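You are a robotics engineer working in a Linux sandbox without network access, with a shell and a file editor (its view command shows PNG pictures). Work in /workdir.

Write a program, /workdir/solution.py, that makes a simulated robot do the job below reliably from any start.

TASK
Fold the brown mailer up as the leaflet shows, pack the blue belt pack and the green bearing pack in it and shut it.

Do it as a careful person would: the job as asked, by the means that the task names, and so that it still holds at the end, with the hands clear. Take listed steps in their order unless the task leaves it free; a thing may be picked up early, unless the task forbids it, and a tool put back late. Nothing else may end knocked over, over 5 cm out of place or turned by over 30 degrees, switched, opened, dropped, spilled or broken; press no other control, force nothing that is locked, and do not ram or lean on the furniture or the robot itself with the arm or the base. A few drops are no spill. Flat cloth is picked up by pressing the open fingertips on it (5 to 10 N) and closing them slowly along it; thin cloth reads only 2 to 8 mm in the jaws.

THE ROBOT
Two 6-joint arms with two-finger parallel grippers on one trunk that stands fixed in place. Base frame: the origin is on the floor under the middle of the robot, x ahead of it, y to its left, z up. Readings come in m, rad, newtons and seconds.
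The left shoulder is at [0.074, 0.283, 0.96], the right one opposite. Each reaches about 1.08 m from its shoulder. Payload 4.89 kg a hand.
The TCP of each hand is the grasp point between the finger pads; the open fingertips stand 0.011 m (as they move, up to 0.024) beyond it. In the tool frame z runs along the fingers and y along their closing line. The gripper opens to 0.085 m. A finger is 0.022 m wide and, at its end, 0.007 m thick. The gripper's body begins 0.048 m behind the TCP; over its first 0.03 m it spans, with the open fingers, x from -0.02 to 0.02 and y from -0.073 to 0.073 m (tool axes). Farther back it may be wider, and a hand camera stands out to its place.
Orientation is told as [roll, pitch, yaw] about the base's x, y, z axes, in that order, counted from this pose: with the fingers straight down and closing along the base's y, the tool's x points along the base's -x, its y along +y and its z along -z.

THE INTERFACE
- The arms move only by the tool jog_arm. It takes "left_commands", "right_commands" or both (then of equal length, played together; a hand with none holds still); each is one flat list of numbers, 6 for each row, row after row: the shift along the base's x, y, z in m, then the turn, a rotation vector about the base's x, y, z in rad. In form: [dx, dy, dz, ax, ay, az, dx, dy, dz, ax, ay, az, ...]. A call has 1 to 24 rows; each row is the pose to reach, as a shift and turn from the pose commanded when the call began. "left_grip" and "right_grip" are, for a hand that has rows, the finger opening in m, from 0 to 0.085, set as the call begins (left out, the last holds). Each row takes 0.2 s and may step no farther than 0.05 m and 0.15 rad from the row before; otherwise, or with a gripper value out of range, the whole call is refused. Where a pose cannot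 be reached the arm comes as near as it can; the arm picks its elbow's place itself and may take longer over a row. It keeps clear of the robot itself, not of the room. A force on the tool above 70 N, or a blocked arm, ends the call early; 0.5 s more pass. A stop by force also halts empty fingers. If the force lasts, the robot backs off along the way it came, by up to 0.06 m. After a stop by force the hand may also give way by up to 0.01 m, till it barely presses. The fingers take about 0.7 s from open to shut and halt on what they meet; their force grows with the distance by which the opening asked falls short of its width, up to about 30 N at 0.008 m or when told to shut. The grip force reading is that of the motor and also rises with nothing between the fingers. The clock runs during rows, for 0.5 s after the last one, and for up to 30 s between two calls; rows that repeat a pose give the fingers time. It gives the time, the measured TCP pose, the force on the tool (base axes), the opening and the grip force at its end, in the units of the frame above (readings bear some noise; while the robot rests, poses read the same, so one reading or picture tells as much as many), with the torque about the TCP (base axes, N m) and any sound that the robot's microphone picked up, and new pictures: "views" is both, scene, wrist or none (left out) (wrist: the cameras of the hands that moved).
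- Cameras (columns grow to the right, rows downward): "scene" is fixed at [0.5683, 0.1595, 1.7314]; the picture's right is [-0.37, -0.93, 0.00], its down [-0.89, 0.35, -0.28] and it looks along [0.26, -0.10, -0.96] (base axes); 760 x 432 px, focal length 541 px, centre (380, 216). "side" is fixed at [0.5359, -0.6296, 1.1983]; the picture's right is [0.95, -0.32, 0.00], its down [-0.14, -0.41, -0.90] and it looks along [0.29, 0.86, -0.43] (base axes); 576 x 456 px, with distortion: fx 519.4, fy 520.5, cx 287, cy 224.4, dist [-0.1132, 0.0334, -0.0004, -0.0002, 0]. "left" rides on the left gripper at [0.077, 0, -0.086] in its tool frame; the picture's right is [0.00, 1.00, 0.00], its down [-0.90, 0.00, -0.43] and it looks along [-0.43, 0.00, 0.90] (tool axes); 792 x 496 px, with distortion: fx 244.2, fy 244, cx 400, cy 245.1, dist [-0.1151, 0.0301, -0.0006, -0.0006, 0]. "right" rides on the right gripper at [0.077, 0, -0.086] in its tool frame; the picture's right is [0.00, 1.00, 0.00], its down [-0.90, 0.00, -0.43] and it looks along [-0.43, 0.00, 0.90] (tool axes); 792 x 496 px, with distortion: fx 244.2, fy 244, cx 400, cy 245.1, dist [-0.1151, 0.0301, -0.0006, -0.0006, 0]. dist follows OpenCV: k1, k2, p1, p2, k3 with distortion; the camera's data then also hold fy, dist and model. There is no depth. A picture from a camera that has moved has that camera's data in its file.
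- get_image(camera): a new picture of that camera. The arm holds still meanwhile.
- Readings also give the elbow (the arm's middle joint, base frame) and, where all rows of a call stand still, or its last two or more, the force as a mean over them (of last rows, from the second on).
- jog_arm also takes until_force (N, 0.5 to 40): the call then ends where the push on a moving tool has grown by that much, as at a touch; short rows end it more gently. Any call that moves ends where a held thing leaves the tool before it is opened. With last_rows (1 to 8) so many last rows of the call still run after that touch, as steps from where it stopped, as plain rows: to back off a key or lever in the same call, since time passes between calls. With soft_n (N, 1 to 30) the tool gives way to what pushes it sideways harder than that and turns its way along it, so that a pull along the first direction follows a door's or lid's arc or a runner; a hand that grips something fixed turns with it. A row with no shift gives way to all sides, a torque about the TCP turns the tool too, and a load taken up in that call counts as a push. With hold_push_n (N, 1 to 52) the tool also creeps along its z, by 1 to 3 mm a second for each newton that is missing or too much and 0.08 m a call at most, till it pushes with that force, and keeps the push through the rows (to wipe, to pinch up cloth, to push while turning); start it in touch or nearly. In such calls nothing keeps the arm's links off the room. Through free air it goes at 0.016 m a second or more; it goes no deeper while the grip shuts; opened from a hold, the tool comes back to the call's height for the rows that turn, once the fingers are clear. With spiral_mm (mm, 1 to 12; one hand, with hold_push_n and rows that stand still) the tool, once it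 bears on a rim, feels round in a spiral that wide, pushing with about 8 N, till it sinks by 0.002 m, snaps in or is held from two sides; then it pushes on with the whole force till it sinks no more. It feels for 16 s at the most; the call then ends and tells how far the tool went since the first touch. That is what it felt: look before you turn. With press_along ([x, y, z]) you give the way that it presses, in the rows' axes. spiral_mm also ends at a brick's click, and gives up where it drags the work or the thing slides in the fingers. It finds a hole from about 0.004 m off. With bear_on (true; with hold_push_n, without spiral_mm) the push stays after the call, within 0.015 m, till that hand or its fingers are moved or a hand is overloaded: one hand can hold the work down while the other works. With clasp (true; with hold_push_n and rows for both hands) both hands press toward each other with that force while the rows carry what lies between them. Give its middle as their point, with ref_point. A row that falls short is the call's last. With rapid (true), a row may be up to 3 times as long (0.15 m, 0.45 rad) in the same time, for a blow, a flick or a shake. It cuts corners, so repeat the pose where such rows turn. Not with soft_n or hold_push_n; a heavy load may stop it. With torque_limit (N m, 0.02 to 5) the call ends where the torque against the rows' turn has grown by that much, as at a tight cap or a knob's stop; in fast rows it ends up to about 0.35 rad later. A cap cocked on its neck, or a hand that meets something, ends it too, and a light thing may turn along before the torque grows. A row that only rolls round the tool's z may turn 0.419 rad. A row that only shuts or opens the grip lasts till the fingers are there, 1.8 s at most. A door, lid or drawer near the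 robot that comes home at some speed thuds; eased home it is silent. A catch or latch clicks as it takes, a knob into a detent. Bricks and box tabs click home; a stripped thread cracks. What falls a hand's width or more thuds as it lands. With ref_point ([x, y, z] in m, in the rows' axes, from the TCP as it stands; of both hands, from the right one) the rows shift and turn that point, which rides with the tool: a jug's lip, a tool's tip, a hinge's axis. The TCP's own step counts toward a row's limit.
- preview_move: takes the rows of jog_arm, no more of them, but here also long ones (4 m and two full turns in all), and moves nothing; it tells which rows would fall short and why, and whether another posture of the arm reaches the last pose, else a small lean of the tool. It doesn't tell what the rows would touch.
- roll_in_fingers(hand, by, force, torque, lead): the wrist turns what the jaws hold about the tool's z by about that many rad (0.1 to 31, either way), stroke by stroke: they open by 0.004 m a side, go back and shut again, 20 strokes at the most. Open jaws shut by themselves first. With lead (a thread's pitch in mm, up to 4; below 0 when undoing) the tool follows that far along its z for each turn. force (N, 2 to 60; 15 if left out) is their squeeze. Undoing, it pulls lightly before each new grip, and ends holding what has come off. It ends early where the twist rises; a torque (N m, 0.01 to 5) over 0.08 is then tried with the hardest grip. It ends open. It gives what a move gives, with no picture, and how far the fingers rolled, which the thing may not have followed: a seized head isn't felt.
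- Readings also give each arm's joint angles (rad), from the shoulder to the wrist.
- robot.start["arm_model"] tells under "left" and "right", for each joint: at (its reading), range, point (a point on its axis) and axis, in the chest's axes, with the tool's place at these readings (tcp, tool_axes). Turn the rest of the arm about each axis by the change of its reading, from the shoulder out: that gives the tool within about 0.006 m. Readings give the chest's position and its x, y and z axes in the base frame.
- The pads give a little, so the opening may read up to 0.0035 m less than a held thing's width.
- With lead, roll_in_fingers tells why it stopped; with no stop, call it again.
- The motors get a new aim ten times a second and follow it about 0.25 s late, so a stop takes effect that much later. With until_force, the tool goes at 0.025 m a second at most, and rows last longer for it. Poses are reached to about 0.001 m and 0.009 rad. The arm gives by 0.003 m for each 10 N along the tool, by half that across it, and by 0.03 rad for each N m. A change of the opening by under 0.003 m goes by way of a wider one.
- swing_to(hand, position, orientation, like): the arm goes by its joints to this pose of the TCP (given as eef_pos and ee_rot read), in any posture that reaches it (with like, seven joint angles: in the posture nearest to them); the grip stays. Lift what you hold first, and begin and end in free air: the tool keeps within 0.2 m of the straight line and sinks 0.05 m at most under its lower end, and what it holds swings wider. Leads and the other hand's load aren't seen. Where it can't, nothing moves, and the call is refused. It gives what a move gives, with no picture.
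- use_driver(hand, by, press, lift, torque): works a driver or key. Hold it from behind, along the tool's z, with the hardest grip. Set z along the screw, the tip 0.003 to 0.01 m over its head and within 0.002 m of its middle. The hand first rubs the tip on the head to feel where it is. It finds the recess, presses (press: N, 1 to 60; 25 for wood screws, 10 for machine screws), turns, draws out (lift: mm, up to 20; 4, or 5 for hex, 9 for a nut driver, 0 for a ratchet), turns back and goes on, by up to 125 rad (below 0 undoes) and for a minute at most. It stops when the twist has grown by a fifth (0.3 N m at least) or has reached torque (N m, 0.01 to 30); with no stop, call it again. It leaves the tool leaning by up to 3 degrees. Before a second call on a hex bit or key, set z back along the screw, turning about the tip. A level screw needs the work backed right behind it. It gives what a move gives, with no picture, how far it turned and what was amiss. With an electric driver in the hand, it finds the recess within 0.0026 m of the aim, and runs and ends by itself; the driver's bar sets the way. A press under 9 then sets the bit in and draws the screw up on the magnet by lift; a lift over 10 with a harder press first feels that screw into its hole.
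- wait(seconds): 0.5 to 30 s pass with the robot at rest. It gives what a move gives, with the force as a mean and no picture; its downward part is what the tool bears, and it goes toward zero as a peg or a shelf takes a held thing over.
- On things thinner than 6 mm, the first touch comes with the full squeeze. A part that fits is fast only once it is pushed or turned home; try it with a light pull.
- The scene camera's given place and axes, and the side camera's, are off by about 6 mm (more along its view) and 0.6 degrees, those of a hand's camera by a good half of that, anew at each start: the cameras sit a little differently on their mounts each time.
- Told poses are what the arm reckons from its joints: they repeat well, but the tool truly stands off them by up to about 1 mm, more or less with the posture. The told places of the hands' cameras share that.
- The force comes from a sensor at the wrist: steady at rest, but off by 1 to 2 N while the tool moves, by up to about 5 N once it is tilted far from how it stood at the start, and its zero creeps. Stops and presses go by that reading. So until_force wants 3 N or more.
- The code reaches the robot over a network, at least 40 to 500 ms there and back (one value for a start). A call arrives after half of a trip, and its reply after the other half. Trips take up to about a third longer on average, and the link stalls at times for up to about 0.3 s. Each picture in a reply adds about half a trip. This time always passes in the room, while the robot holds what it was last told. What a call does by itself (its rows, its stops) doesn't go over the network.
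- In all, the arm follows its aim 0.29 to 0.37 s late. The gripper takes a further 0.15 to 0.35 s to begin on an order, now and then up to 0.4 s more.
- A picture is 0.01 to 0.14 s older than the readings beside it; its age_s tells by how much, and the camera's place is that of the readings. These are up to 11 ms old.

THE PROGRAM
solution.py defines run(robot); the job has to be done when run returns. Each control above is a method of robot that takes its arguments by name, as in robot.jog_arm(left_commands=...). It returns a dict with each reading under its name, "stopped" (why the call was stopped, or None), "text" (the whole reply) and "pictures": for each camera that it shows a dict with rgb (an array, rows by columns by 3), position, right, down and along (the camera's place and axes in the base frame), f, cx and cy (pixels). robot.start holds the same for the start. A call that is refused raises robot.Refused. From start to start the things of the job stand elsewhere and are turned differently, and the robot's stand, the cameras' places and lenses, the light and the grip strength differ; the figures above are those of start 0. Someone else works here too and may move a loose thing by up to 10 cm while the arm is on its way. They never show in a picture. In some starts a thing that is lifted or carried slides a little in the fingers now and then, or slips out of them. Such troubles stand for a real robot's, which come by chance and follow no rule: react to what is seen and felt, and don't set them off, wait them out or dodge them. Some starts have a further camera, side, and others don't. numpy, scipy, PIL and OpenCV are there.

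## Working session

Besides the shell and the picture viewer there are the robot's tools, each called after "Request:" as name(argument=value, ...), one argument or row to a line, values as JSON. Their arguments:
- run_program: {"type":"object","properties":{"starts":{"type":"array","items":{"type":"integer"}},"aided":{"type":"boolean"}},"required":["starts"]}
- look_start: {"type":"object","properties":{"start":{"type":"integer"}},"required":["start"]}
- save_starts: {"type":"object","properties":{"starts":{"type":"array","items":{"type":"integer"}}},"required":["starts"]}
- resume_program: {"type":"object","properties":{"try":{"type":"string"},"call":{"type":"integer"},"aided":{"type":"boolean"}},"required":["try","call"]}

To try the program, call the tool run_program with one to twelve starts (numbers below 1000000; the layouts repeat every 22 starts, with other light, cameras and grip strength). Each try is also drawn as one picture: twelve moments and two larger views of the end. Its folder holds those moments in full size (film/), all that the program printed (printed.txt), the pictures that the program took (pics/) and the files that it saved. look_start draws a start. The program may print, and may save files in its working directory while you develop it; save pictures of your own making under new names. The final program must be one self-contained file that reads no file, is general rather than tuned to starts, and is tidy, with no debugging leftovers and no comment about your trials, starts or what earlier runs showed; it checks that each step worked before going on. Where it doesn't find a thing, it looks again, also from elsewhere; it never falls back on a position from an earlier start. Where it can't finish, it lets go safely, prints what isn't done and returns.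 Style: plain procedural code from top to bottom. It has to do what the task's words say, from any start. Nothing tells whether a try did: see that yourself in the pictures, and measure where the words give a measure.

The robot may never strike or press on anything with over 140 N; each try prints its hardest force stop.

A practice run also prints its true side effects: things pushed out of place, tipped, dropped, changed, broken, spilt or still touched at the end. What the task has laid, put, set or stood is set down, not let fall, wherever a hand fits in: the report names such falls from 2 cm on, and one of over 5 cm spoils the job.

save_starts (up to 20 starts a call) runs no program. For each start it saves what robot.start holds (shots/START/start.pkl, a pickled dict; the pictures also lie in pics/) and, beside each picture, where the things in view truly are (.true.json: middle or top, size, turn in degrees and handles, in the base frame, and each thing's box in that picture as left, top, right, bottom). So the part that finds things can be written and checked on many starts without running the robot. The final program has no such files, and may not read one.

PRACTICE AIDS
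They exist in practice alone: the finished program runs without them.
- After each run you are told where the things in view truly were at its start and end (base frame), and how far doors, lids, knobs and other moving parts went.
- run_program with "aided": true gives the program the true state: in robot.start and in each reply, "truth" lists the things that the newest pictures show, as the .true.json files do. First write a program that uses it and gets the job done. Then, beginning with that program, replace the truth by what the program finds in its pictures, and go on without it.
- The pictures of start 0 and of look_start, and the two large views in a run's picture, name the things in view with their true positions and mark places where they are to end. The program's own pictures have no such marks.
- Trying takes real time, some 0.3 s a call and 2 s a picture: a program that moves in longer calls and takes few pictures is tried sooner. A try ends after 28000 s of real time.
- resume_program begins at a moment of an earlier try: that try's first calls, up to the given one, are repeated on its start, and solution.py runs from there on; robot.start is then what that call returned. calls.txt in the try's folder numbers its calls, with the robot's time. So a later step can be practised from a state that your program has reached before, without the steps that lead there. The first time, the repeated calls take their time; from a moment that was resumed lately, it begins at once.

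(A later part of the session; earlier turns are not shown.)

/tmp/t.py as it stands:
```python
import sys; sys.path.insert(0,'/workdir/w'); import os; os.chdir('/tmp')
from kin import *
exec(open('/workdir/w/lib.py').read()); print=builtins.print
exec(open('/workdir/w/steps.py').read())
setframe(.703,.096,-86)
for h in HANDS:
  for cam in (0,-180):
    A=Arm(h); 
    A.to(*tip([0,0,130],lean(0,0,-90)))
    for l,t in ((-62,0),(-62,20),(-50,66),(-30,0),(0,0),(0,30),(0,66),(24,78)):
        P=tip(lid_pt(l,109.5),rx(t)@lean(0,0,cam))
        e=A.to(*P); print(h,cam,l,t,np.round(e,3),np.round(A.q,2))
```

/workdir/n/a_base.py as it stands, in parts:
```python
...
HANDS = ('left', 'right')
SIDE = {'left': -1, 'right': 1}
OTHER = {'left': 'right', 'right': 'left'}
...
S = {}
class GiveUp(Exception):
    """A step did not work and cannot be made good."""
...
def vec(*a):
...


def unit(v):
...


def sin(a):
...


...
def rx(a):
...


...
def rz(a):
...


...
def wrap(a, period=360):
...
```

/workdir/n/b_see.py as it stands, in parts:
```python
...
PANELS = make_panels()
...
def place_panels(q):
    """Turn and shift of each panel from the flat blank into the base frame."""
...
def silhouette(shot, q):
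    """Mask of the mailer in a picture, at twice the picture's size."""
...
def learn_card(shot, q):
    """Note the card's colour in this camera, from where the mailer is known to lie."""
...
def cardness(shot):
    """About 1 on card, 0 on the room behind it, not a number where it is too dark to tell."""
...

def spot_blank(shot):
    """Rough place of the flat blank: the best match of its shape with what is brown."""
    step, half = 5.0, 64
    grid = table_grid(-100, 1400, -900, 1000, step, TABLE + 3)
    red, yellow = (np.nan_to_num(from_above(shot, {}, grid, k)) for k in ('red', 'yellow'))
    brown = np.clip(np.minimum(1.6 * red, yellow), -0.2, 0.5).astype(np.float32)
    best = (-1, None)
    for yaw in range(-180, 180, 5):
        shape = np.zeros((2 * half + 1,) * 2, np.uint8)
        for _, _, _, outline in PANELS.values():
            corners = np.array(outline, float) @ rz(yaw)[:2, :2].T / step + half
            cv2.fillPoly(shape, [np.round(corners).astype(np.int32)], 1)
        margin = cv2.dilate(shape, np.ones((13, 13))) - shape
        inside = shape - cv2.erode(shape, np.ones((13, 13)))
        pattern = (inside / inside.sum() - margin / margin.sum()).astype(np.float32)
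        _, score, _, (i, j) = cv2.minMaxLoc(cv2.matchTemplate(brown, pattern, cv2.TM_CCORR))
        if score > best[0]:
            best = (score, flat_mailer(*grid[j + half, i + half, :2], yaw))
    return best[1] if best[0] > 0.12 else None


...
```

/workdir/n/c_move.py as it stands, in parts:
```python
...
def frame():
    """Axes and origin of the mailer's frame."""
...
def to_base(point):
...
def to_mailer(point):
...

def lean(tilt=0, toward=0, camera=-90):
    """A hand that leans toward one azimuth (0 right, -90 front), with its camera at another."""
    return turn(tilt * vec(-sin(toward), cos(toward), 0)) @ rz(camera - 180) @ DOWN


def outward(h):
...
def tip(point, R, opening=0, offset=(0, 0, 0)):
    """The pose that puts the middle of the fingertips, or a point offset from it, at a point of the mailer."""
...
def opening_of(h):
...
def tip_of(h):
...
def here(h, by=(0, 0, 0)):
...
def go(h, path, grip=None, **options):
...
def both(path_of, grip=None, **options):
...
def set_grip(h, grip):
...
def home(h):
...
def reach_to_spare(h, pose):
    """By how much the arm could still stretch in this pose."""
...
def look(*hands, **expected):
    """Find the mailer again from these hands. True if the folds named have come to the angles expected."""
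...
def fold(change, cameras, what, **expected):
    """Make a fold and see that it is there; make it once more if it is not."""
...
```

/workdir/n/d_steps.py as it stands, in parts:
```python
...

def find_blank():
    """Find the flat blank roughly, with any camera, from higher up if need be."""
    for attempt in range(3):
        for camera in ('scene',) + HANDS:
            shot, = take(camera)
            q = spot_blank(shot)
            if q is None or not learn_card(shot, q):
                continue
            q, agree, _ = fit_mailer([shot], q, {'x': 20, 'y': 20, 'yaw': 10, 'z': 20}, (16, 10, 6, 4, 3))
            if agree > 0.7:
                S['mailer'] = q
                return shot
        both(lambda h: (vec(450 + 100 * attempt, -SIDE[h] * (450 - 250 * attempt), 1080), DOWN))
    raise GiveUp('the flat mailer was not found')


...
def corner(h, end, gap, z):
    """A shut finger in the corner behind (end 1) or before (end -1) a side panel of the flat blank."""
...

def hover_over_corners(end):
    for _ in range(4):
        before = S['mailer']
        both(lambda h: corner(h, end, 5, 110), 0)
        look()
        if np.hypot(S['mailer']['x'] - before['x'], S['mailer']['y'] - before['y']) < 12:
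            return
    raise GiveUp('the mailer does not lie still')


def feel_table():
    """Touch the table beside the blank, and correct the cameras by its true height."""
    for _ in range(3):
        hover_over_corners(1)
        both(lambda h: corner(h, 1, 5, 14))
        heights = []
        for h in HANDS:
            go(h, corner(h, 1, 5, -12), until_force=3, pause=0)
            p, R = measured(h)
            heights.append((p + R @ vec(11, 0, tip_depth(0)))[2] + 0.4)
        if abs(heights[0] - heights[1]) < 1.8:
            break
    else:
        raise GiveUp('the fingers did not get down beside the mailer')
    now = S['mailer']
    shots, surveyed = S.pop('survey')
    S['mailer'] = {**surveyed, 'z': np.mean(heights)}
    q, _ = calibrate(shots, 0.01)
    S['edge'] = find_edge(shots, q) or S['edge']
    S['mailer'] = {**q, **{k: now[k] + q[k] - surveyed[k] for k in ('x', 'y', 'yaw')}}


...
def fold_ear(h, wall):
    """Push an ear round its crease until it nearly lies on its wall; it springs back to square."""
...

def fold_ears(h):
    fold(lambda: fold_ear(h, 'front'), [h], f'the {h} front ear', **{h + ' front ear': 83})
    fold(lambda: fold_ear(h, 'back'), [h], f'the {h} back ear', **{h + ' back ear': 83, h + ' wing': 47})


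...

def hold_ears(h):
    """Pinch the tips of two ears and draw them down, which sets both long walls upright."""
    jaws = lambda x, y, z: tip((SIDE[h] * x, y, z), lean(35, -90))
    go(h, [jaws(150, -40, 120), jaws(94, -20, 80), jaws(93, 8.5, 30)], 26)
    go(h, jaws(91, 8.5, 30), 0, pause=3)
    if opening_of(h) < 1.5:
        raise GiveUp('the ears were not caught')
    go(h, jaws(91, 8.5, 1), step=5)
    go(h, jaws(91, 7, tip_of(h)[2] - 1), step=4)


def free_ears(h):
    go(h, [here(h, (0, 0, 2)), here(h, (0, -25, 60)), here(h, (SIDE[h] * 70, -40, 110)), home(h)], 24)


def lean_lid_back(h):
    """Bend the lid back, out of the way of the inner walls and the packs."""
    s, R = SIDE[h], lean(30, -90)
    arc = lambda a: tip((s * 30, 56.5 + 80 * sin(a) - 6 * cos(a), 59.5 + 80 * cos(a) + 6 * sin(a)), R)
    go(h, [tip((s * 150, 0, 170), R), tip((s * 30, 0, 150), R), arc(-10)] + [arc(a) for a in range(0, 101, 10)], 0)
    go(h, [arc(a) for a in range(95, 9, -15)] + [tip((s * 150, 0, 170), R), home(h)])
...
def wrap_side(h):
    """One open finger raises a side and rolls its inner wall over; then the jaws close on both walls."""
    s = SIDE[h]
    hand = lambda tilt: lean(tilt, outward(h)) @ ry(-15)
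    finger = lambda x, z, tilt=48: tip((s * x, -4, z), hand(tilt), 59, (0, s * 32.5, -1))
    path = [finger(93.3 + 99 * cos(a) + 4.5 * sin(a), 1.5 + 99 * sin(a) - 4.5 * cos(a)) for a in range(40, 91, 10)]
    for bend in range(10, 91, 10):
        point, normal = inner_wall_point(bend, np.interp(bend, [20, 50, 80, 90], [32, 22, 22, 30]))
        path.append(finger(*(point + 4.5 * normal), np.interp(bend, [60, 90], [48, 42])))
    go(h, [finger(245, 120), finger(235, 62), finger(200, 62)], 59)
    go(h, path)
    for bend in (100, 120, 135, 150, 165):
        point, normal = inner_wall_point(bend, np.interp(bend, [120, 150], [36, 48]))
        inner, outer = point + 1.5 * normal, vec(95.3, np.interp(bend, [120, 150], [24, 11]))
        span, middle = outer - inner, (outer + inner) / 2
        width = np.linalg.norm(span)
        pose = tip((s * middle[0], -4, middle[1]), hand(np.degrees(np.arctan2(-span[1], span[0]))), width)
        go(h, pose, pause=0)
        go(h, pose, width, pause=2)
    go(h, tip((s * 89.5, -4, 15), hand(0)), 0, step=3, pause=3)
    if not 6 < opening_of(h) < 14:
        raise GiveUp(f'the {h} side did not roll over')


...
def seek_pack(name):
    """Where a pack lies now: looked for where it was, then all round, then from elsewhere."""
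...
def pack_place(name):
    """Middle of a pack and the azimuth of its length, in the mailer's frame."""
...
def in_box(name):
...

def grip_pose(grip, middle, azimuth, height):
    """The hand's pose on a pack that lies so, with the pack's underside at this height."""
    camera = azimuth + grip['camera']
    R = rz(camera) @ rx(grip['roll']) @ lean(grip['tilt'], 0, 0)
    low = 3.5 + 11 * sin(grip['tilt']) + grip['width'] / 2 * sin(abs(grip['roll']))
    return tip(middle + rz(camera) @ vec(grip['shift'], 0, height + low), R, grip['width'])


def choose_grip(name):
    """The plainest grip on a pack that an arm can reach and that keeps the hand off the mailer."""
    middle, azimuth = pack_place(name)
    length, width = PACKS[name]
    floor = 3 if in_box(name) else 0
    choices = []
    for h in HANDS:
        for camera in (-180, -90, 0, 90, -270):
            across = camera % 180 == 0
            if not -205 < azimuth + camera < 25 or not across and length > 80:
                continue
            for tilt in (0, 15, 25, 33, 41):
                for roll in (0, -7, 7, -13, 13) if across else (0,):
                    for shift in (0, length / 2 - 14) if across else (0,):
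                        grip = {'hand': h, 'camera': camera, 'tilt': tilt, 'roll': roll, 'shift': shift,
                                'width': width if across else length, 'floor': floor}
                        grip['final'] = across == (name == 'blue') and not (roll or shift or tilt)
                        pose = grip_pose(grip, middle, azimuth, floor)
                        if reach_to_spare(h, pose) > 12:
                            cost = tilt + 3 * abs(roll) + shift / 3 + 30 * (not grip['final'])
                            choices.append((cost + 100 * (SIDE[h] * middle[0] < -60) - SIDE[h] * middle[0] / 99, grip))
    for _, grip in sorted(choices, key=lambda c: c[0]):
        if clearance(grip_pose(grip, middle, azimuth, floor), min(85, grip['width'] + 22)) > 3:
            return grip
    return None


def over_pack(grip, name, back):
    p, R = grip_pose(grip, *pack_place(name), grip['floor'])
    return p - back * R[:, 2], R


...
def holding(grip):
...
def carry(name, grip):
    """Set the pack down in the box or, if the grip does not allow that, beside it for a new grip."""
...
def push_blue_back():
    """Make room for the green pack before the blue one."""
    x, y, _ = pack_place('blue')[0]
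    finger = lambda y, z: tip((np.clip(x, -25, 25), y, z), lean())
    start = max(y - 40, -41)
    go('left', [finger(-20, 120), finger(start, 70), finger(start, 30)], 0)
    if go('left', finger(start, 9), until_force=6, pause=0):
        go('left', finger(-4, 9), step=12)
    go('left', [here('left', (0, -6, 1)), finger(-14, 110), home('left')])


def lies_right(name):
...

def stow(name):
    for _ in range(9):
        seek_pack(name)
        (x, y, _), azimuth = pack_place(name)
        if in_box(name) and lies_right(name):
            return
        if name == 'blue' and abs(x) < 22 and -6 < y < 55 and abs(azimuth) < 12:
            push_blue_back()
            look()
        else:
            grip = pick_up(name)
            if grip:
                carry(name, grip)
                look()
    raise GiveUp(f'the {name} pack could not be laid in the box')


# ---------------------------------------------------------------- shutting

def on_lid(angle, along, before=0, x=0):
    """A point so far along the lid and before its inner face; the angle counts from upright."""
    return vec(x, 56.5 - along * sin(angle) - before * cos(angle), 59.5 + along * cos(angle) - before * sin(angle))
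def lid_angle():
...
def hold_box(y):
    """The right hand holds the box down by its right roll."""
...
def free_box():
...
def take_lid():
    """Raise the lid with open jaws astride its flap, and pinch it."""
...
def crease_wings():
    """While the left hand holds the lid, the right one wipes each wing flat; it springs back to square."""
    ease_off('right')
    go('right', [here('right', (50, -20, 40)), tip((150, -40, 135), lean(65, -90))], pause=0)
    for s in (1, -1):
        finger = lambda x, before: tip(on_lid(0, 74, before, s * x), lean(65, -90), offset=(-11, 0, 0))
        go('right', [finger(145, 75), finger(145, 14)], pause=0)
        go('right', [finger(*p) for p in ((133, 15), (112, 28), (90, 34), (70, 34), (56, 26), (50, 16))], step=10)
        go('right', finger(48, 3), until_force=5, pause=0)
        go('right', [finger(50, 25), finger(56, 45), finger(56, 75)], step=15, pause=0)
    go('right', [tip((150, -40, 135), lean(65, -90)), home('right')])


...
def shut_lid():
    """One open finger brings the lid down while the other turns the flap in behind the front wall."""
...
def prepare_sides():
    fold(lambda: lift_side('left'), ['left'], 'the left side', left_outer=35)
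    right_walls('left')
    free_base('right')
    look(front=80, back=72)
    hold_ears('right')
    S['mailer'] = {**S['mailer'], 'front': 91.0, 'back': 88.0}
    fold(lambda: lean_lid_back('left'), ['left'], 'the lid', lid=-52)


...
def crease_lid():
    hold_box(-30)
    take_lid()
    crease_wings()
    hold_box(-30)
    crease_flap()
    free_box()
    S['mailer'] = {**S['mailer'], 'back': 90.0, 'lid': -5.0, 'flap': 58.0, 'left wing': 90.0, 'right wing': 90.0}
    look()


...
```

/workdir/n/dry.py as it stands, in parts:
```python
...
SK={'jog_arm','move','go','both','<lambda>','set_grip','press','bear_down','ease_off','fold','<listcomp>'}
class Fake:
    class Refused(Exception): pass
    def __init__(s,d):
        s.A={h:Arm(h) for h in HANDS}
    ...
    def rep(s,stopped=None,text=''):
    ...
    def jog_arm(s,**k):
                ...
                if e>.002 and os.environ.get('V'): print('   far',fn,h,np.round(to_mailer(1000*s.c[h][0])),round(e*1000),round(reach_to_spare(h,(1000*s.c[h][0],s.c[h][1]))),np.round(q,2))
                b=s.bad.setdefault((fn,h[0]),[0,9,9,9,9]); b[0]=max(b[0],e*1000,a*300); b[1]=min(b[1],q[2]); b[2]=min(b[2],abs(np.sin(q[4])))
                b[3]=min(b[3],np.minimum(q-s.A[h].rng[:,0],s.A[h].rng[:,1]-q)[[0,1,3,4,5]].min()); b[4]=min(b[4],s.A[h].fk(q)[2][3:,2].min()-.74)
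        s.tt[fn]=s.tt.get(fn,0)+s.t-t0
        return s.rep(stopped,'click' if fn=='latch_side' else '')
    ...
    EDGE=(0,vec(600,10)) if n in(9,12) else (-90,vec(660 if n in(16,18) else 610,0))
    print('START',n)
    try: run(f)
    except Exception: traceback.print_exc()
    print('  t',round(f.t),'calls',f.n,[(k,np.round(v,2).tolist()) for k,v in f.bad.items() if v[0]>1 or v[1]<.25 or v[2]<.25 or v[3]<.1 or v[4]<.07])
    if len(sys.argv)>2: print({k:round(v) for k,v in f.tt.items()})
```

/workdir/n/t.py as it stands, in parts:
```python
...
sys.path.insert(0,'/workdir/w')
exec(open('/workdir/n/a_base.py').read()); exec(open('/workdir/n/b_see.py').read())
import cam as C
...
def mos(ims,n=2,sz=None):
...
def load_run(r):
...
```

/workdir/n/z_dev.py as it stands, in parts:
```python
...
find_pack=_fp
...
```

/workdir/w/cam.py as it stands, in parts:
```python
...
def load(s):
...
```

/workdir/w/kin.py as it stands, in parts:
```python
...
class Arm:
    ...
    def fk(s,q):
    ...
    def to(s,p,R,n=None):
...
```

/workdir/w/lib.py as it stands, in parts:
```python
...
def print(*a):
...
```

```bash
cd /workdir && for s in 0 3 8 11; do stat -c '%y %n' runs/041_start$s/d00[1]*.png runs/041_start$s/log.txt runs/041_start$s/film.png | cut -c12-19,36-; done; cd n && python3 - <<'E'
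exec(open('t.py').read())
ims=[]
for r,ns in(('041_start3',(162,163)),('041_start11',(163,164))):
    for n in ns: ims.append(cv2.imread(glob.glob('/workdir/runs/%s/d%03d_*.png'%(r,n))[0]))
mos(ims)
E
```

```text
16:34:17 runs/041_start0/d001_scene.png
16:54:06 runs/041_start0/log.txt
00:00:00 runs/041_start0/film.png
16:34:18 runs/041_start3/d001_scene.png
16:53:51 runs/041_start3/log.txt
00:00:00 runs/041_start3/film.png
16:34:15 runs/041_start8/d001_scene.png
16:42:33 runs/041_start8/log.txt
00:00:00 runs/041_start8/film.png
16:34:19 runs/041_start11/d001_scene.png
16:57:19 runs/041_start11/log.txt
00:00:00 runs/041_start11/film.png
```

View /tmp/m.png

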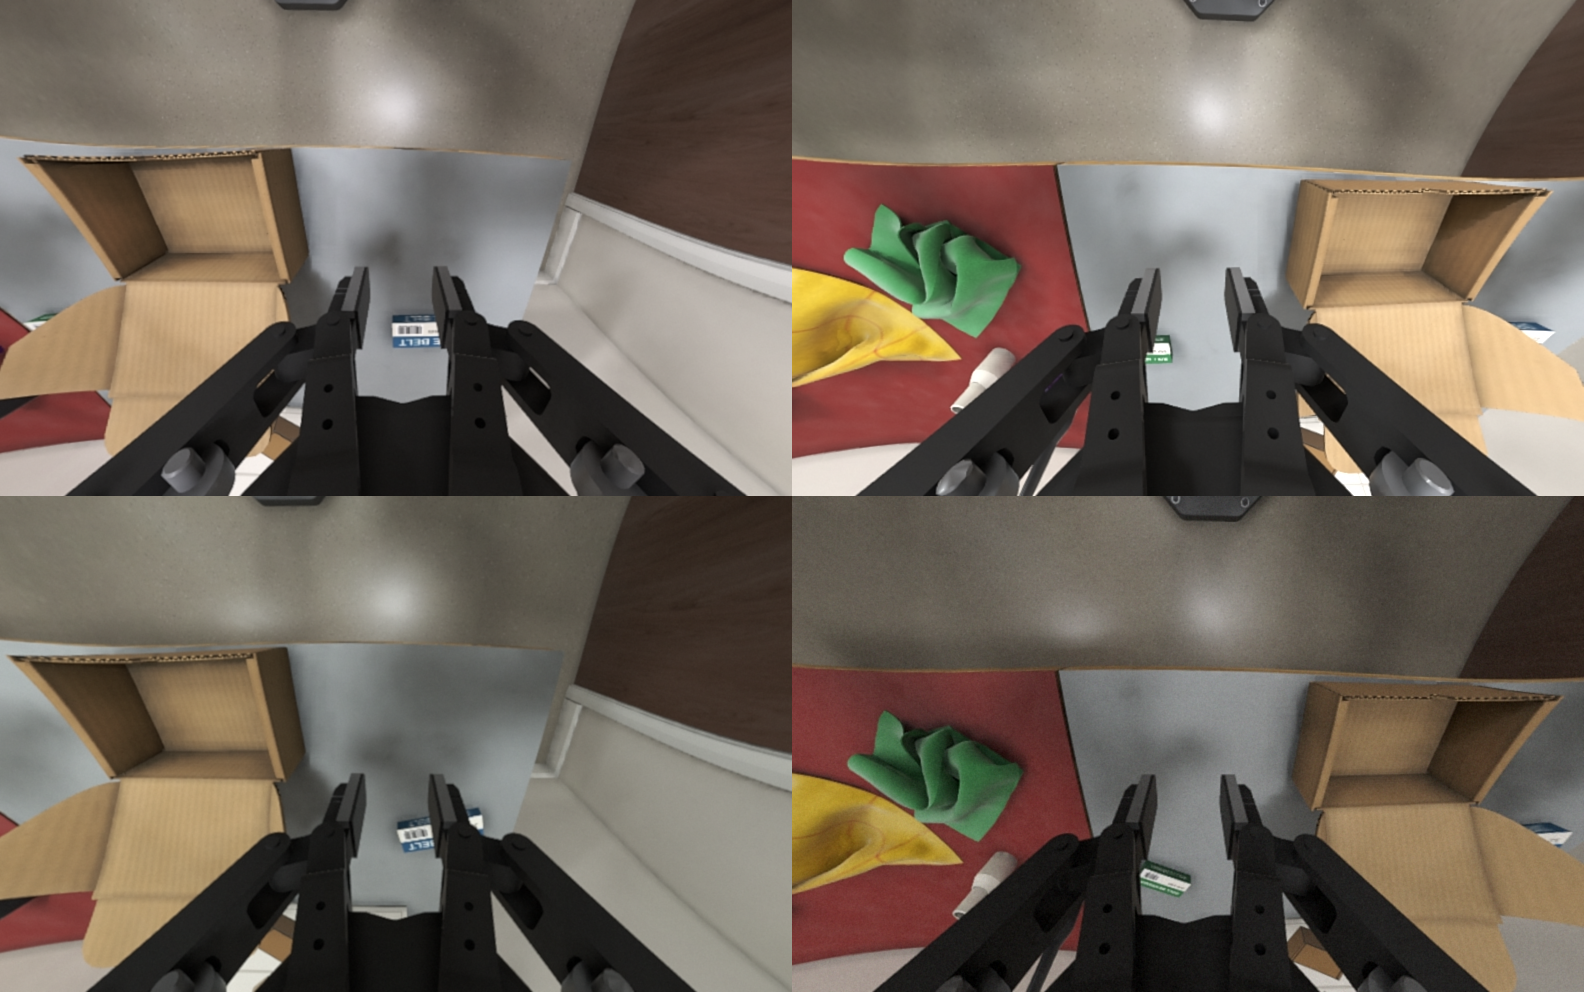

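```bash
cd /workdir && python3 - <<'E'
import cv2,numpy as np,glob,sys
sys.path.insert(0,'w'); import cam as C
ims=[]
for s in(9,12):
    d,T=C.load(s); print(s,list(d['pictures']),d['left_eef_pos'],d['right_eef_pos'],d['left_ee_rot'],d['right_ee_rot'],d['chest position'])
    print([(k,v.get('centre'),v.get('size'),v.get('yaw')) for k,v in T.items() if not k.startswith('brown mailer ')])
    for c in('scene','side','left'):
        f='shots/%d/pics/000_%s.png'%(s,c)
        i=cv2.imread(f) if glob.glob(f) else np.zeros((10,10,3),np.uint8); ims.append(cv2.resize(i,(600,380)))
cv2.imwrite('/tmp/m.png',np.vstack([np.hstack(ims[:3]),np.hstack(ims[3:])]))
E
```

```text
9 ['scene', 'right', 'left', 'side'] [0.4227, 0.438, 0.996] [0.5603, 0.0025, 1.0341] [0.0, 0.002, 0.0] [0.0, 0.0, 0.0] [-0.0002, 0.0002, 0.9601]
[('brown mailer', [0.621, 0.149, 0.741], [0.186, 0.113, 0.003], 31.0), ('blue belt pack', [0.287, 0.276, 0.748], [0.11, 0.045, 0.016], -105.0), ('green bearing pack', [0.871, 0.414, 0.748], [0.075, 0.04, 0.016], -163.0), ('mailer leaflet', [0.58, 0.52, 0.883], [0.42, 0.15, 0.285], 0.0)]
12 ['scene', 'right', 'left', 'side'] [0.4418, 0.3445, 1.0156] [0.5551, -0.0765, 1.0226] [0.002, 0.003, 0.004] [-0.002, -0.003, 0.0] [-0.0, 0.0001, 0.9599]
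[('brown mailer', [0.603, 0.123, 0.741], [0.186, 0.113, 0.003], -2.0), ('blue belt pack', [0.333, 0.224, 0.748], [0.11, 0.045, 0.016], 170.0), ('green bearing pack', [0.798, 0.315, 0.748], [0.075, 0.04, 0.016], -20.0), ('mailer leaflet', [0.58, 0.52, 0.883], [0.42, 0.15, 0.285], 0.0)]
```

View /tmp/m.png

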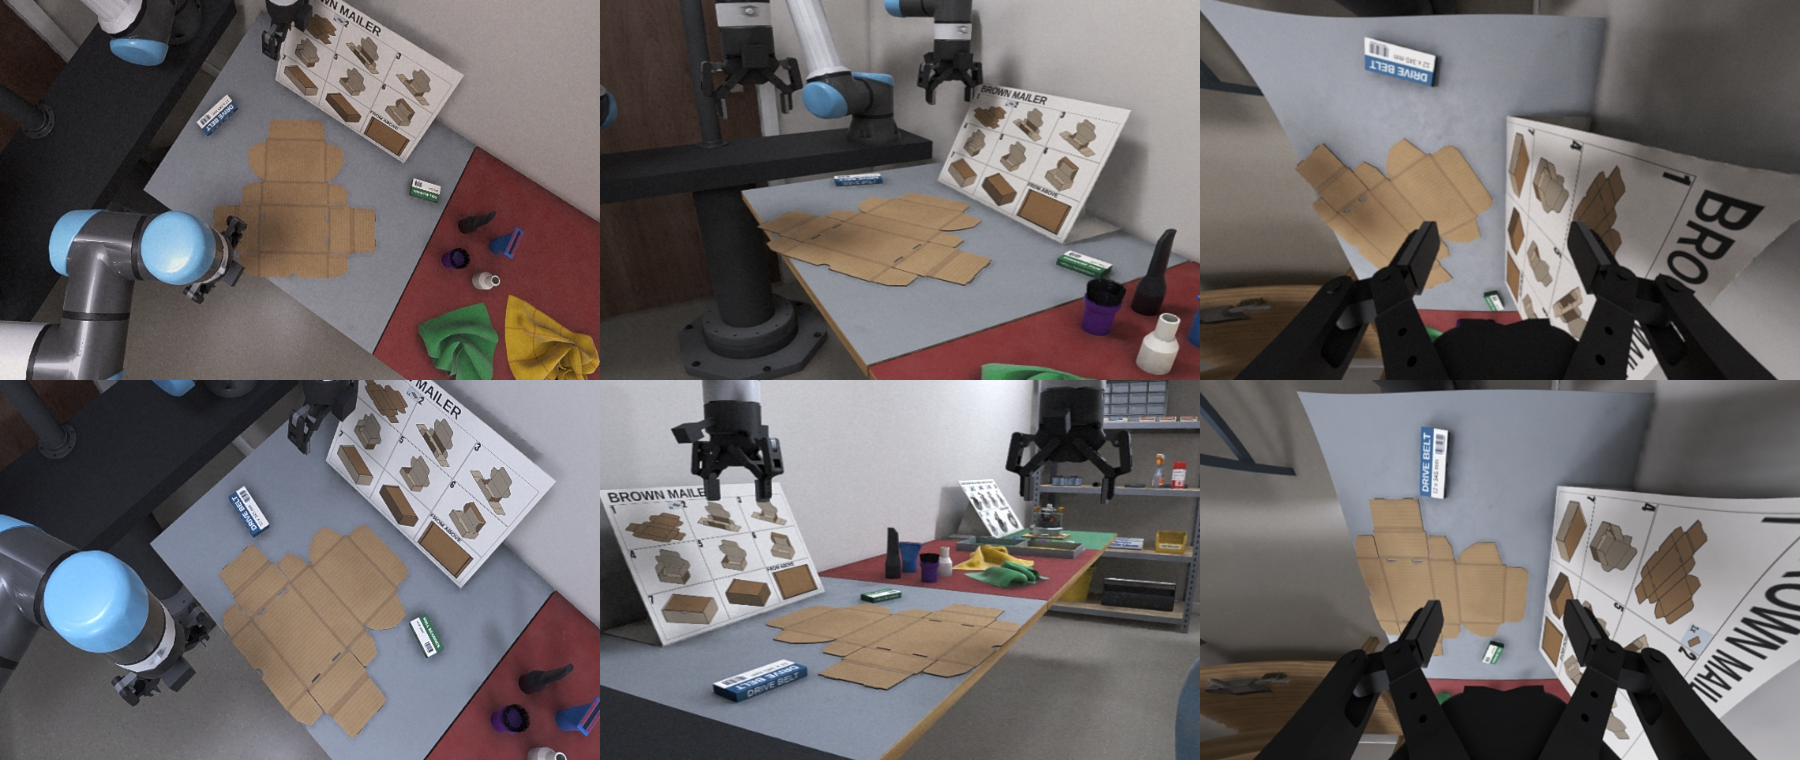

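```bash
cd /workdir && python3 - <<'E'
def rep(f,a,b):
    s=open('n/'+f).read(); assert s.count(a)==1,(f,a,s.count(a)); open('n/'+f,'w').write(s.replace(a,b))
rep('b_see.py','''def spot_blank(shot):''','''def best_angle(shots, q, name, angles):
    """Of these angles of a panel, the one at which the mailer covers card best; the old one if it is as good."""
    def cover(angle):
        masks = [silhouette(shot, {**q, name: angle})[::2, ::2] > 0 for shot in shots]
        return sum(np.nansum(cardness(shot)[mask] - 0.5) for shot, mask in zip(shots, masks))

    return max([q[name], *angles], key=lambda angle: cover(angle) + 100 * (angle == q[name]))


def spot_blank(shot):''')
rep('c_move.py','''def lean(tilt=0''','''def on_panel(name, point):
    """Where a point of the flat blank is now, in the mailer's frame."""
    turns, shifts = place_panels(S['mailer'])
    i = list(PANELS).index(name)
    return to_mailer(turns[i] @ vec(*point) + shifts[i])


def lean(tilt=0''')
E
cd n && cat > /tmp/ba.py <<'E'
exec(open('t.py').read())
exec(open('c_move.py').read())
for r in sys.argv[1:]:
    D=load_run(r); S.clear()
    for d in D:
        if d['n'] in(3,4): pass
    L=[d for d in D if 'fit' in d]
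    for c in HANDS:
        d=[d for d in D if d['c']==c][0]; learn_card(d['shot'](),{**d['q']})
    for d in L:
        if d['n']<42: continue
        ds=[e for e in D if e['n'] in(d['n'],d['n']-1) and e['where']==d['where']]
        shots=[e['shot']() for e in ds]; q=d['fit']; o=''
        for w in('left wing','right wing'):
            t0=time.time(); a=best_angle(shots,q,w,range(-45,100,15)); o+='  %s true %3.0f est %3.0f best %3.0f'%(w[0],d['q'][w],q[w],a)
        print(r,d['n'],[e['c'][0] for e in ds],o)
E
python3 /tmp/ba.py 041_start0 041_start8 041_start11
```

```text
041_start0 45 ['r']   l true  18 est  21 best  21  r true   0 est   0 best   0
041_start0 49 ['r']   l true  18 est  20 best  20  r true   9 est  47 best   0
041_start0 53 ['l', 'r']   l true  18 est  20 best  20  r true   9 est  47 best  15
041_start0 60 ['l']   l true  18 est  20 best  20  r true   9 est  47 best  47
041_start0 64 ['l']   l true  48 est  47 best  47  r true   9 est  47 best  47
041_start0 68 ['l']   l true  48 est  48 best  48  r true   9 est  47 best  47
041_start0 79 ['l', 'r']   l true  48 est  49 best  49  r true   9 est  47 best  15
041_start0 90 ['l']   l true  48 est  48 best  48  r true   9 est  47 best  15
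041_start0 122 ['r']   l true  48 est  48 best  60  r true   9 est  47 best  15
041_start0 126 ['r']   l true  48 est  48 best  48  r true   9 est  47 best  15
041_start0 161 ['l', 'r']   l true  48 est  48 best  48  r true   9 est  47 best  15
041_start0 175 ['l', 'r']   l true  48 est  47 best  47  r true   9 est  47 best  15
041_start0 183 ['l', 'r']   l true  48 est  47 best  47  r true   9 est  47 best  15
041_start0 205 ['l', 'r']   l true  48 est  48 best  48  r true   9 est  47 best  15
041_start0 262 ['l', 'r']   l true  93 est  90 best  90  r true   7 est  90 best   0
041_start8 45 ['r']   l true  18 est  21 best  21  r true   0 est   0 best   0
041_start8 49 ['r']   l true  18 est  19 best  19  r true  23 est  47 best  15
041_start8 53 ['l', 'r']   l true  18 est  20 best  20  r true  23 est  29 best  15
041_start8 60 ['l']   l true  18 est  20 best  20  r true  22 est  29 best  29
041_start8 64 ['l']   l true  52 est  47 best  47  r true  22 est  29 best  29
041_start8 68 ['l']   l true  52 est  53 best  53  r true  22 est  29 best  29
041_start8 79 ['l', 'r']   l true  52 est  53 best  53  r true  22 est  22 best  22
041_start8 90 ['l']   l true  52 est  53 best  30  r true  22 est  22 best -15
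041_start11 45 ['r']   l true  18 est  20 best  20  r true   0 est   1 best   1
041_start11 49 ['r']   l true  18 est  19 best  19  r true  48 est  47 best  47
041_start11 53 ['l', 'r']   l true  18 est  18 best  18  r true  48 est  43 best  43
041_start11 60 ['l']   l true  18 est  18 best  18  r true  48 est  43 best  43
041_start11 64 ['l']   l true  48 est  47 best  47  r true  47 est  42 best  42
041_start11 68 ['l']   l true  48 est  48 best  48  r true  47 est  42 best  42
041_start11 79 ['l', 'r']   l true  48 est  48 best  48  r true  47 est  48 best  48
041_start11 90 ['l']   l true  48 est  48 best  48  r true  47 est  48 best  48
041_start11 121 ['r']   l true  48 est  48 best  48  r true  47 est  52 best  52
041_start11 125 ['r']   l true  48 est  48 best  60  r true  47 est  50 best  50
041_start11 162 ['l', 'r']   l true  48 est  48 best  48  r true  47 est  50 best  50
041_start11 181 ['l', 'r']   l true  48 est  48 best  48  r true  47 est  51 best  51
041_start11 189 ['l', 'r']   l true  48 est  47 best  47  r true  47 est  50 best  50
041_start11 214 ['l', 'r']   l true  48 est  48 best  48  r true  47 est  48 best  60
041_start11 271 ['l', 'r']   l true  96 est  90 best  90  r true  95 est  91 best  60
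```

```bash
cd /workdir && cat > n/ed.py <<'E'
def rep(f,a,b):
    s=open('/workdir/n/'+f).read(); assert s.count(a)==1,(f,a,s.count(a)); open('/workdir/n/'+f,'w').write(s.replace(a,b))
def fn(f,name,new):
    import re
    s=open('/workdir/n/'+f).read(); m=re.search(r'^def %s\(.*?(?=^\n\n(?:def |# ---|[A-Z_]+ =)|\Z)'%name,s,re.S|re.M); assert m,name
    open('/workdir/n/'+f,'w').write(s[:m.start()]+new.strip('\n')+'\n'+s[m.end():])
E
python3 - <<'E'
exec(open('/workdir/n/ed.py').read())
D='d_steps.py'
fn(D,'hover_over_corners','''
def reach_corners(end):
    """Bring the fingers down just over two corners, following the blank if it is moved meanwhile."""
    low = False
    for _ in range(8):
        before = S['mailer']
        both(lambda h: corner(h, end, 5, 14 if low else 110), 0)
        look()
        still = np.hypot(S['mailer']['x'] - before['x'], S['mailer']['y'] - before['y']) < (5 if low else 12)
        if low and still:
            return
        if low:
            both(lambda h: here(h, (0, 0, 96)))
            look()
        low = still
    raise GiveUp('the mailer does not lie still')
''')
rep(D,'''        hover_over_corners(1)
        both(lambda h: corner(h, 1, 5, 14))
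''','''        reach_corners(1)
''')
rep(D,'''            hover_over_corners(end)
            both(lambda h: corner(h, end, 5, 12))
''','''            reach_corners(end)
''')
fn(D,'fold_ears','''
def bend_wing(h):
    """Give a wing of the lid a first bend, so that the hand gets past it to the back ear."""
    finger = lambda x, before: tip(on_panel('lid', (SIDE[h] * x, 180, before)), lean(50, outward(h)))
    go(h, [finger(175, 50), finger(165, -22), finger(113, -22), finger(113, 70), finger(180, 70)], 0, step=30)


def fold_ears(h):
    fold(lambda: fold_ear(h, 'front'), [h], f'the {h} front ear', **{h + ' front ear': 83})
    if S['mailer'][h + ' wing'] < 12:
        bend_wing(h)
    fold(lambda: fold_ear(h, 'back'), [h], f'the {h} back ear', **{h + ' back ear': 83, h + ' wing': 47})
''')
fn(D,'hold_ears','''
def hold_ears(h):
    """Pinch the tips of two ears and draw them down, which sets both long walls upright."""
    jaws = lambda x, y, z: tip((SIDE[h] * x, y, z), lean(35, -90))
    for y in (11.5, 14.5, 8.5, 11.5):
        go(h, [jaws(150, -40, 120), jaws(94, -20, 80), jaws(93, y, 27)], 26)
        go(h, jaws(91, y, 27), 0, pause=3)
        go(h, jaws(91, y - 1, 0), step=5, until_force=36)
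        _, y, z = tip_of(h)
        go(h, jaws(91, y - 1, z - 1), step=4)
        if z < 14 and opening_of(h) > 1.5:
            S['mailer'] = {**S['mailer'], 'front': 90.0, 'back': 88.0}
            look(OTHER[h])
            if min(S['mailer']['front'], S['mailer']['back']) > 82:
                return
        free_ears(h)
        S['mailer'] = {**S['mailer'], 'front': 80.0, 'back': 72.0}
        look()
    raise GiveUp('the long walls could not be set upright')
''')
rep(D,'''    S['mailer'] = {**S['mailer'], 'front': 91.0, 'back': 88.0}
    fold(lambda: lean''','''    fold(lambda: lean''')
rep(D,'''        go(h, pose, pause=0)
        go(h, pose, width, pause=2)
''','''        go(h, pose, pause=0)
        if np.linalg.norm(S['reply'][h + '_force']) > 25:
            raise GiveUp(f'the {h} inner wall is caught on its way down')
        go(h, pose, width, pause=2)
''')
fn(D,'pick_up','''
def spot_from_above(name, h, span):
    """Look at a pack from the hand over it. True if it lies about where it was thought to."""
    _, place, yaw = S[name]
    S[name] = find_pack(take(h), S['mailer'], name, place, span)
    return S[name] and np.linalg.norm(S[name][1] - place) < 25 and abs(wrap(S[name][2] - yaw, 180)) < 12


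def pick_up(name):
    """Come down on a pack, looking at it on the way, and grip it. Gives the grip, or None for a new try."""
    grip = choose_grip(name)
    if grip is None:
        raise GiveUp(f'the {name} pack lies where no hand can take it')
    h, wide = grip['hand'], min(85, grip['width'] + 22)
    back = next((d for d in (110, 85, 60) if reach_to_spare(h, over_pack(grip, name, d)) > 5), 40)
    hover = over_pack(grip, name, back)
    x, y, _ = to_mailer(hover[0])
    way = [] if in_box(name) else [(to_base((SIDE[h] * max(abs(x), 230), min(y, 120), 150)), hover[1])]
    go(h, way + [hover], 85)
    if spot_from_above(name, h, 170):
        go(h, over_pack(grip, name, 32), wide)
        if spot_from_above(name, h, 130):
            if go(h, [over_pack(grip, name, d) for d in (20, 0)], until_force=9):
                set_grip(h, 0)
                if holding(grip):
                    return grip
        go(h, [here(h), hover], wide)
    go(h, way + [home(h)], 85)
    return None
''')
fn(D,'grip_pose','''
def grip_pose(grip, middle, azimuth, height):
    """The hand's pose on a pack that lies so, with the pack's underside at this height."""
    camera = azimuth + grip['camera']
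    R = rz(camera) @ rx(grip['roll']) @ lean(grip['tilt'], 0, 0)
    low = 3.5 + 11 * sin(grip['tilt']) + grip['width'] / 2 * sin(abs(grip['roll']))
    return tip(middle + rz(camera) @ vec(grip['shift'], 0, height + low), R, grip['width'])
''')
fn(D,'over_pack','''
def held_place(name, grip):
    """Like pack_place, but with the azimuth counted from the end that the grip was chosen for."""
    middle, azimuth = pack_place(name)
    return middle, grip['azimuth'] + wrap(azimuth - grip['azimuth'], 180)


def over_pack(grip, name, back):
    p, R = grip_pose(grip, *held_place(name, grip), grip['floor'])
    return p - back * R[:, 2], R
''')
rep(D,"""'width': width if across else length, 'floor': floor}""","""'width': width if across else length, 'floor': floor, 'azimuth': azimuth}""")
rep(D,"""    middle, azimuth = pack_place(name)
    squared = -90""","""    middle, azimuth = held_place(name, grip)
    squared = -90""")
rep(D,"finger(-4, 9), step=12","finger(-6, 9), step=12")
rep(D,"finger(-14, 110)","finger(-16, 110)")
fn(D,'stow','''
def stow(name):
    for attempt in range(10):
        if S[name] is None or attempt and not S.pop('just seen', False):
            seek_pack(name)
        (x, y, _), azimuth = pack_place(name)
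        if in_box(name) and lies_right(name):
            return
        if name == 'blue' and abs(x) < 22 and -6 < y < 55 and abs(azimuth) < 12:
            push_blue_back()
            look()
            continue
        before = S[name]
        grip = pick_up(name)
        if grip:
            carry(name, grip)
            look()
        else:
            S['just seen'] = S[name] is not None and np.linalg.norm(S[name][1] - before[1]) > 25
    raise GiveUp(f'the {name} pack could not be laid in the box')
''')
rep(D,"""        go('right', [finger(145, 75), finger(145, 14)], pause=0)
        go('right', [finger(*p) for p in ((133, 15), (112, 28),""","""        go('right', [finger(145, 75), finger(145, 7)], pause=0)
        go('right', [finger(*p) for p in ((135, 8), (125, 16), (112, 28),""")
rep(D,"""    hold_box(-30)
    take_lid()""","""    hold_box(-42)
    take_lid()""")
fn(D,'shut','''
def is_shut():
    """Whether the lid is down, with neither its wings nor its flap left outside."""
    if not look(lid=90, flap=90) or lid_angle() < 85:
        return False
    for name in ('left wing', 'right wing', 'flap'):
        if best_angle(S['shots'], S['mailer'], name, range(-60, 31, 15)) < 60:
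            raise GiveUp(f"the lid's {name} is outside")
    return True


def shut():
    for _ in range(3):
        hold_box(-15)
        shut_lid()
        free_box()
        if is_shut():
            return
    raise GiveUp('the lid would not stay shut')
''')
E
cat > /tmp/ba.py <<'E'
exec(open('t.py').read())
exec(open('c_move.py').read())
for r in sys.argv[1:]:
    D=load_run(r); S.clear()
    for c in HANDS:
        d=[d for d in D if d['c']==c][0]; learn_card(d['shot'](),{**d['q']})
    shots=[e['shot']() for e in D[-2:]]; S['mailer']=D[-1]['est']
    take=lambda *c: shots
    print(r,look(lid=90,flap=90),S['agree'],[(w,best_angle(shots,S['mailer'],w,range(-60,31,15))) for w in('left wing','right wing','flap')],S['mailer']['lid'],S['mailer']['back'])
E
cd n; python3 /tmp/ba.py 041_start0 041_start3 041_start11
```

```text
041_start0 True 0.690671031096563 [('left wing', np.float64(90.3246316897147)), ('right wing', -30), ('flap', np.float64(87.8481794908957))] 87.70682294617255 90.73485931950735
041_start3 True 0.9531835205992509 [('left wing', np.float64(90.12340948686527)), ('right wing', np.float64(90.98472815454498)), ('flap', np.float64(90.0))] 87.74609426385426 91.77489080183312
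041_start11 True 0.9453551912568307 [('left wing', np.float64(90.41554457894071)), ('right wing', np.float64(90.5349436940487)), ('flap', np.float64(90.0))] 88.91074183400912 92.06858040200825
```

```bash
cd /workdir && python3 - <<'E'
exec(open('/workdir/n/ed.py').read())
D='d_steps.py'
fn(D,'stow','''
def stow(name):
    for _ in range(10):
        if S[name] is None:
            seek_pack(name)
        (x, y, _), azimuth = pack_place(name)
        if in_box(name) and lies_right(name):
            return
        if name == 'blue' and abs(x) < 22 and -6 < y < 55 and abs(azimuth) < 12:
            push_blue_back()
        else:
            grip = pick_up(name)
            if grip is None:
                continue
            carry(name, grip)
        look()
        seek_pack(name)
    raise GiveUp(f'the {name} pack could not be laid in the box')
''')
s=open('/workdir/n/dry.py').read()
s=s.replace("class Fake:",'''def caps(A):
    x,R,P,Ax=A.fk(A.q); w2=P[4]+Ax[4]*((P[5]-P[4])@Ax[4]); el=P[2]+Ax[1]*((P[1]-P[2])@Ax[1]); z=R[:,2]
    L=[(P[1],el,.06),(el,P[2],.06),(P[2],P[3],.045),(P[3]-.04*unit(P[4]-P[3]),P[4],.045),(P[4]-.05*unit(w2-P[4]),w2,.045),(w2-.05*z,x-.07*z,.042),(x-.09*z+.075*R[:,0],x-.09*z,.025),(x-.06*z-.05*R[:,1],x-.06*z+.05*R[:,1],.02)]
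    t=np.linspace(0,1,7)[:,None]
    return np.vstack([a+(b-a)*t for a,b,r in L]),np.repeat([r for a,b,r in L],7)
def boxd(P,r,lo,hi): return (np.linalg.norm(np.maximum(np.maximum(lo-P,P-hi),0),axis=1)-r).min()
def clear(A,h):
    (P,r),(Q,q)=caps(A[h]),caps(A[OTHER[h]])
    arm=(np.linalg.norm(P[:,None]-Q,axis=2)-r[:,None]-q).min()
    beam=min(boxd(P[14:],r[14:],vec(-.1,-.56,.9),vec(.165,.56,.96)),boxd(P[14:],r[14:],vec(-.05,-.05,0),vec(.05,.05,1.8)),boxd(P[14:],r[14:],P[0]*0+vec(0,-SIDE[h]*.42-.06,.96),vec(.12,-SIDE[h]*.42+.06,1.1)))
    c=vec(*LEAF['centre']); L=(P-c)@rz(LEAF['yaw']); sl=np.linspace(-1,1,9)
    leaf=min(boxd(L,r,vec(-.21,.075*t-.01,.142*t-.018),vec(.21,.075,.142*t+.018)) for t in sl)
    return arm,beam,leaf
class Fake:''')
s=s.replace("[0,9,9,9,9])","[0,9,9,9,9,9,9,9])").replace("        s.tt[fn]=","        s.tt[fn]=")
s=s.replace(""".min()-.74)
""",""".min()-.74); b[5:]=np.minimum(b[5:],clear(s.A,h))
""")
s=s.replace("    print('START',n)","    LEAF=T.get('mailer leaflet') or dict(centre=[1.12,.1,.883],yaw=-90); print('START',n)")
s=s.replace("""    print('  t',round(f.t),'calls',f.n,[(k,np.round(v,2).tolist()) for k,v in f.bad.items() if v[0]>1 or v[1]<.25 or v[2]<.25 or v[3]<.1 or v[4]<.07])""",
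"""    print('  t',round(f.t),'calls',f.n)
    for k,v in f.bad.items():
        o=[n+'=%.2f'%x for n,x,l in zip('far elbow wrist limit low arm beam leaf'.split(),v,(0,.25,.25,.1,.06,.02,.03,.02)) if (x>1 if n=='far' else x<l)]
        if o: print('    ',*k,*o)""")
s=s.replace("def find_blank():","if os.environ.get('X'): exec(os.environ['X'])\ndef find_blank():")
open('/workdir/n/dry.py','w').write(s)
E
python3 n/dry.py 3 & python3 n/dry.py 18 > /tmp/d2.txt; wait; cat /tmp/d2.txt
```

```text
START 3
   blue [-258.  158.] 3 ['left', -180, 0, 0, 0, 45, 0, np.float64(3.0), True]
   green [258. 180.] 5 ['right', -90, 0, 0, 0, 75, 0, np.float64(5.0), True]
  t 428 calls 179
     raise_back_wall r beam=0.00
     raise_front_wall r arm=0.01 beam=0.00
     fold_ear r arm=0.01
     fold_ear l arm=0.01
START 18
   blue [-232.  237.] 78 ['left', -180, 0, 0, 0, 45, 0, np.float64(78.0), True]
   green [184. 304.] -69 ['right', 0, 33, 0, 23.5, 40, 0, np.float64(-69.0), False]
   green [233.   3.] -69 ['right', -90, 0, 0, 0, 75, 0, np.float64(-69.0), True]
  t 448 calls 188
     raise_front_wall r arm=0.01
     fold_ear r arm=0.01
     fold_ear l arm=0.01
     pick_up l elbow=0.25Traceback (most recent call last):
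  File "/workdir/n/dry.py", line 70, in <module>
    try: run(f)
         ~~~^^^
  File "d_steps", line 722, in run
  File "d_steps", line 690, in shut
  File "d_steps", line 680, in is_shut
KeyError: 'shots'
Traceback (most recent call last):
  File "/workdir/n/dry.py", line 70, in <module>
    try: run(f)
         ~~~^^^
  File "d_steps", line 722, in run
  File "d_steps", line 690, in shut
  File "d_steps", line 680, in is_shut
KeyError: 'shots'
```

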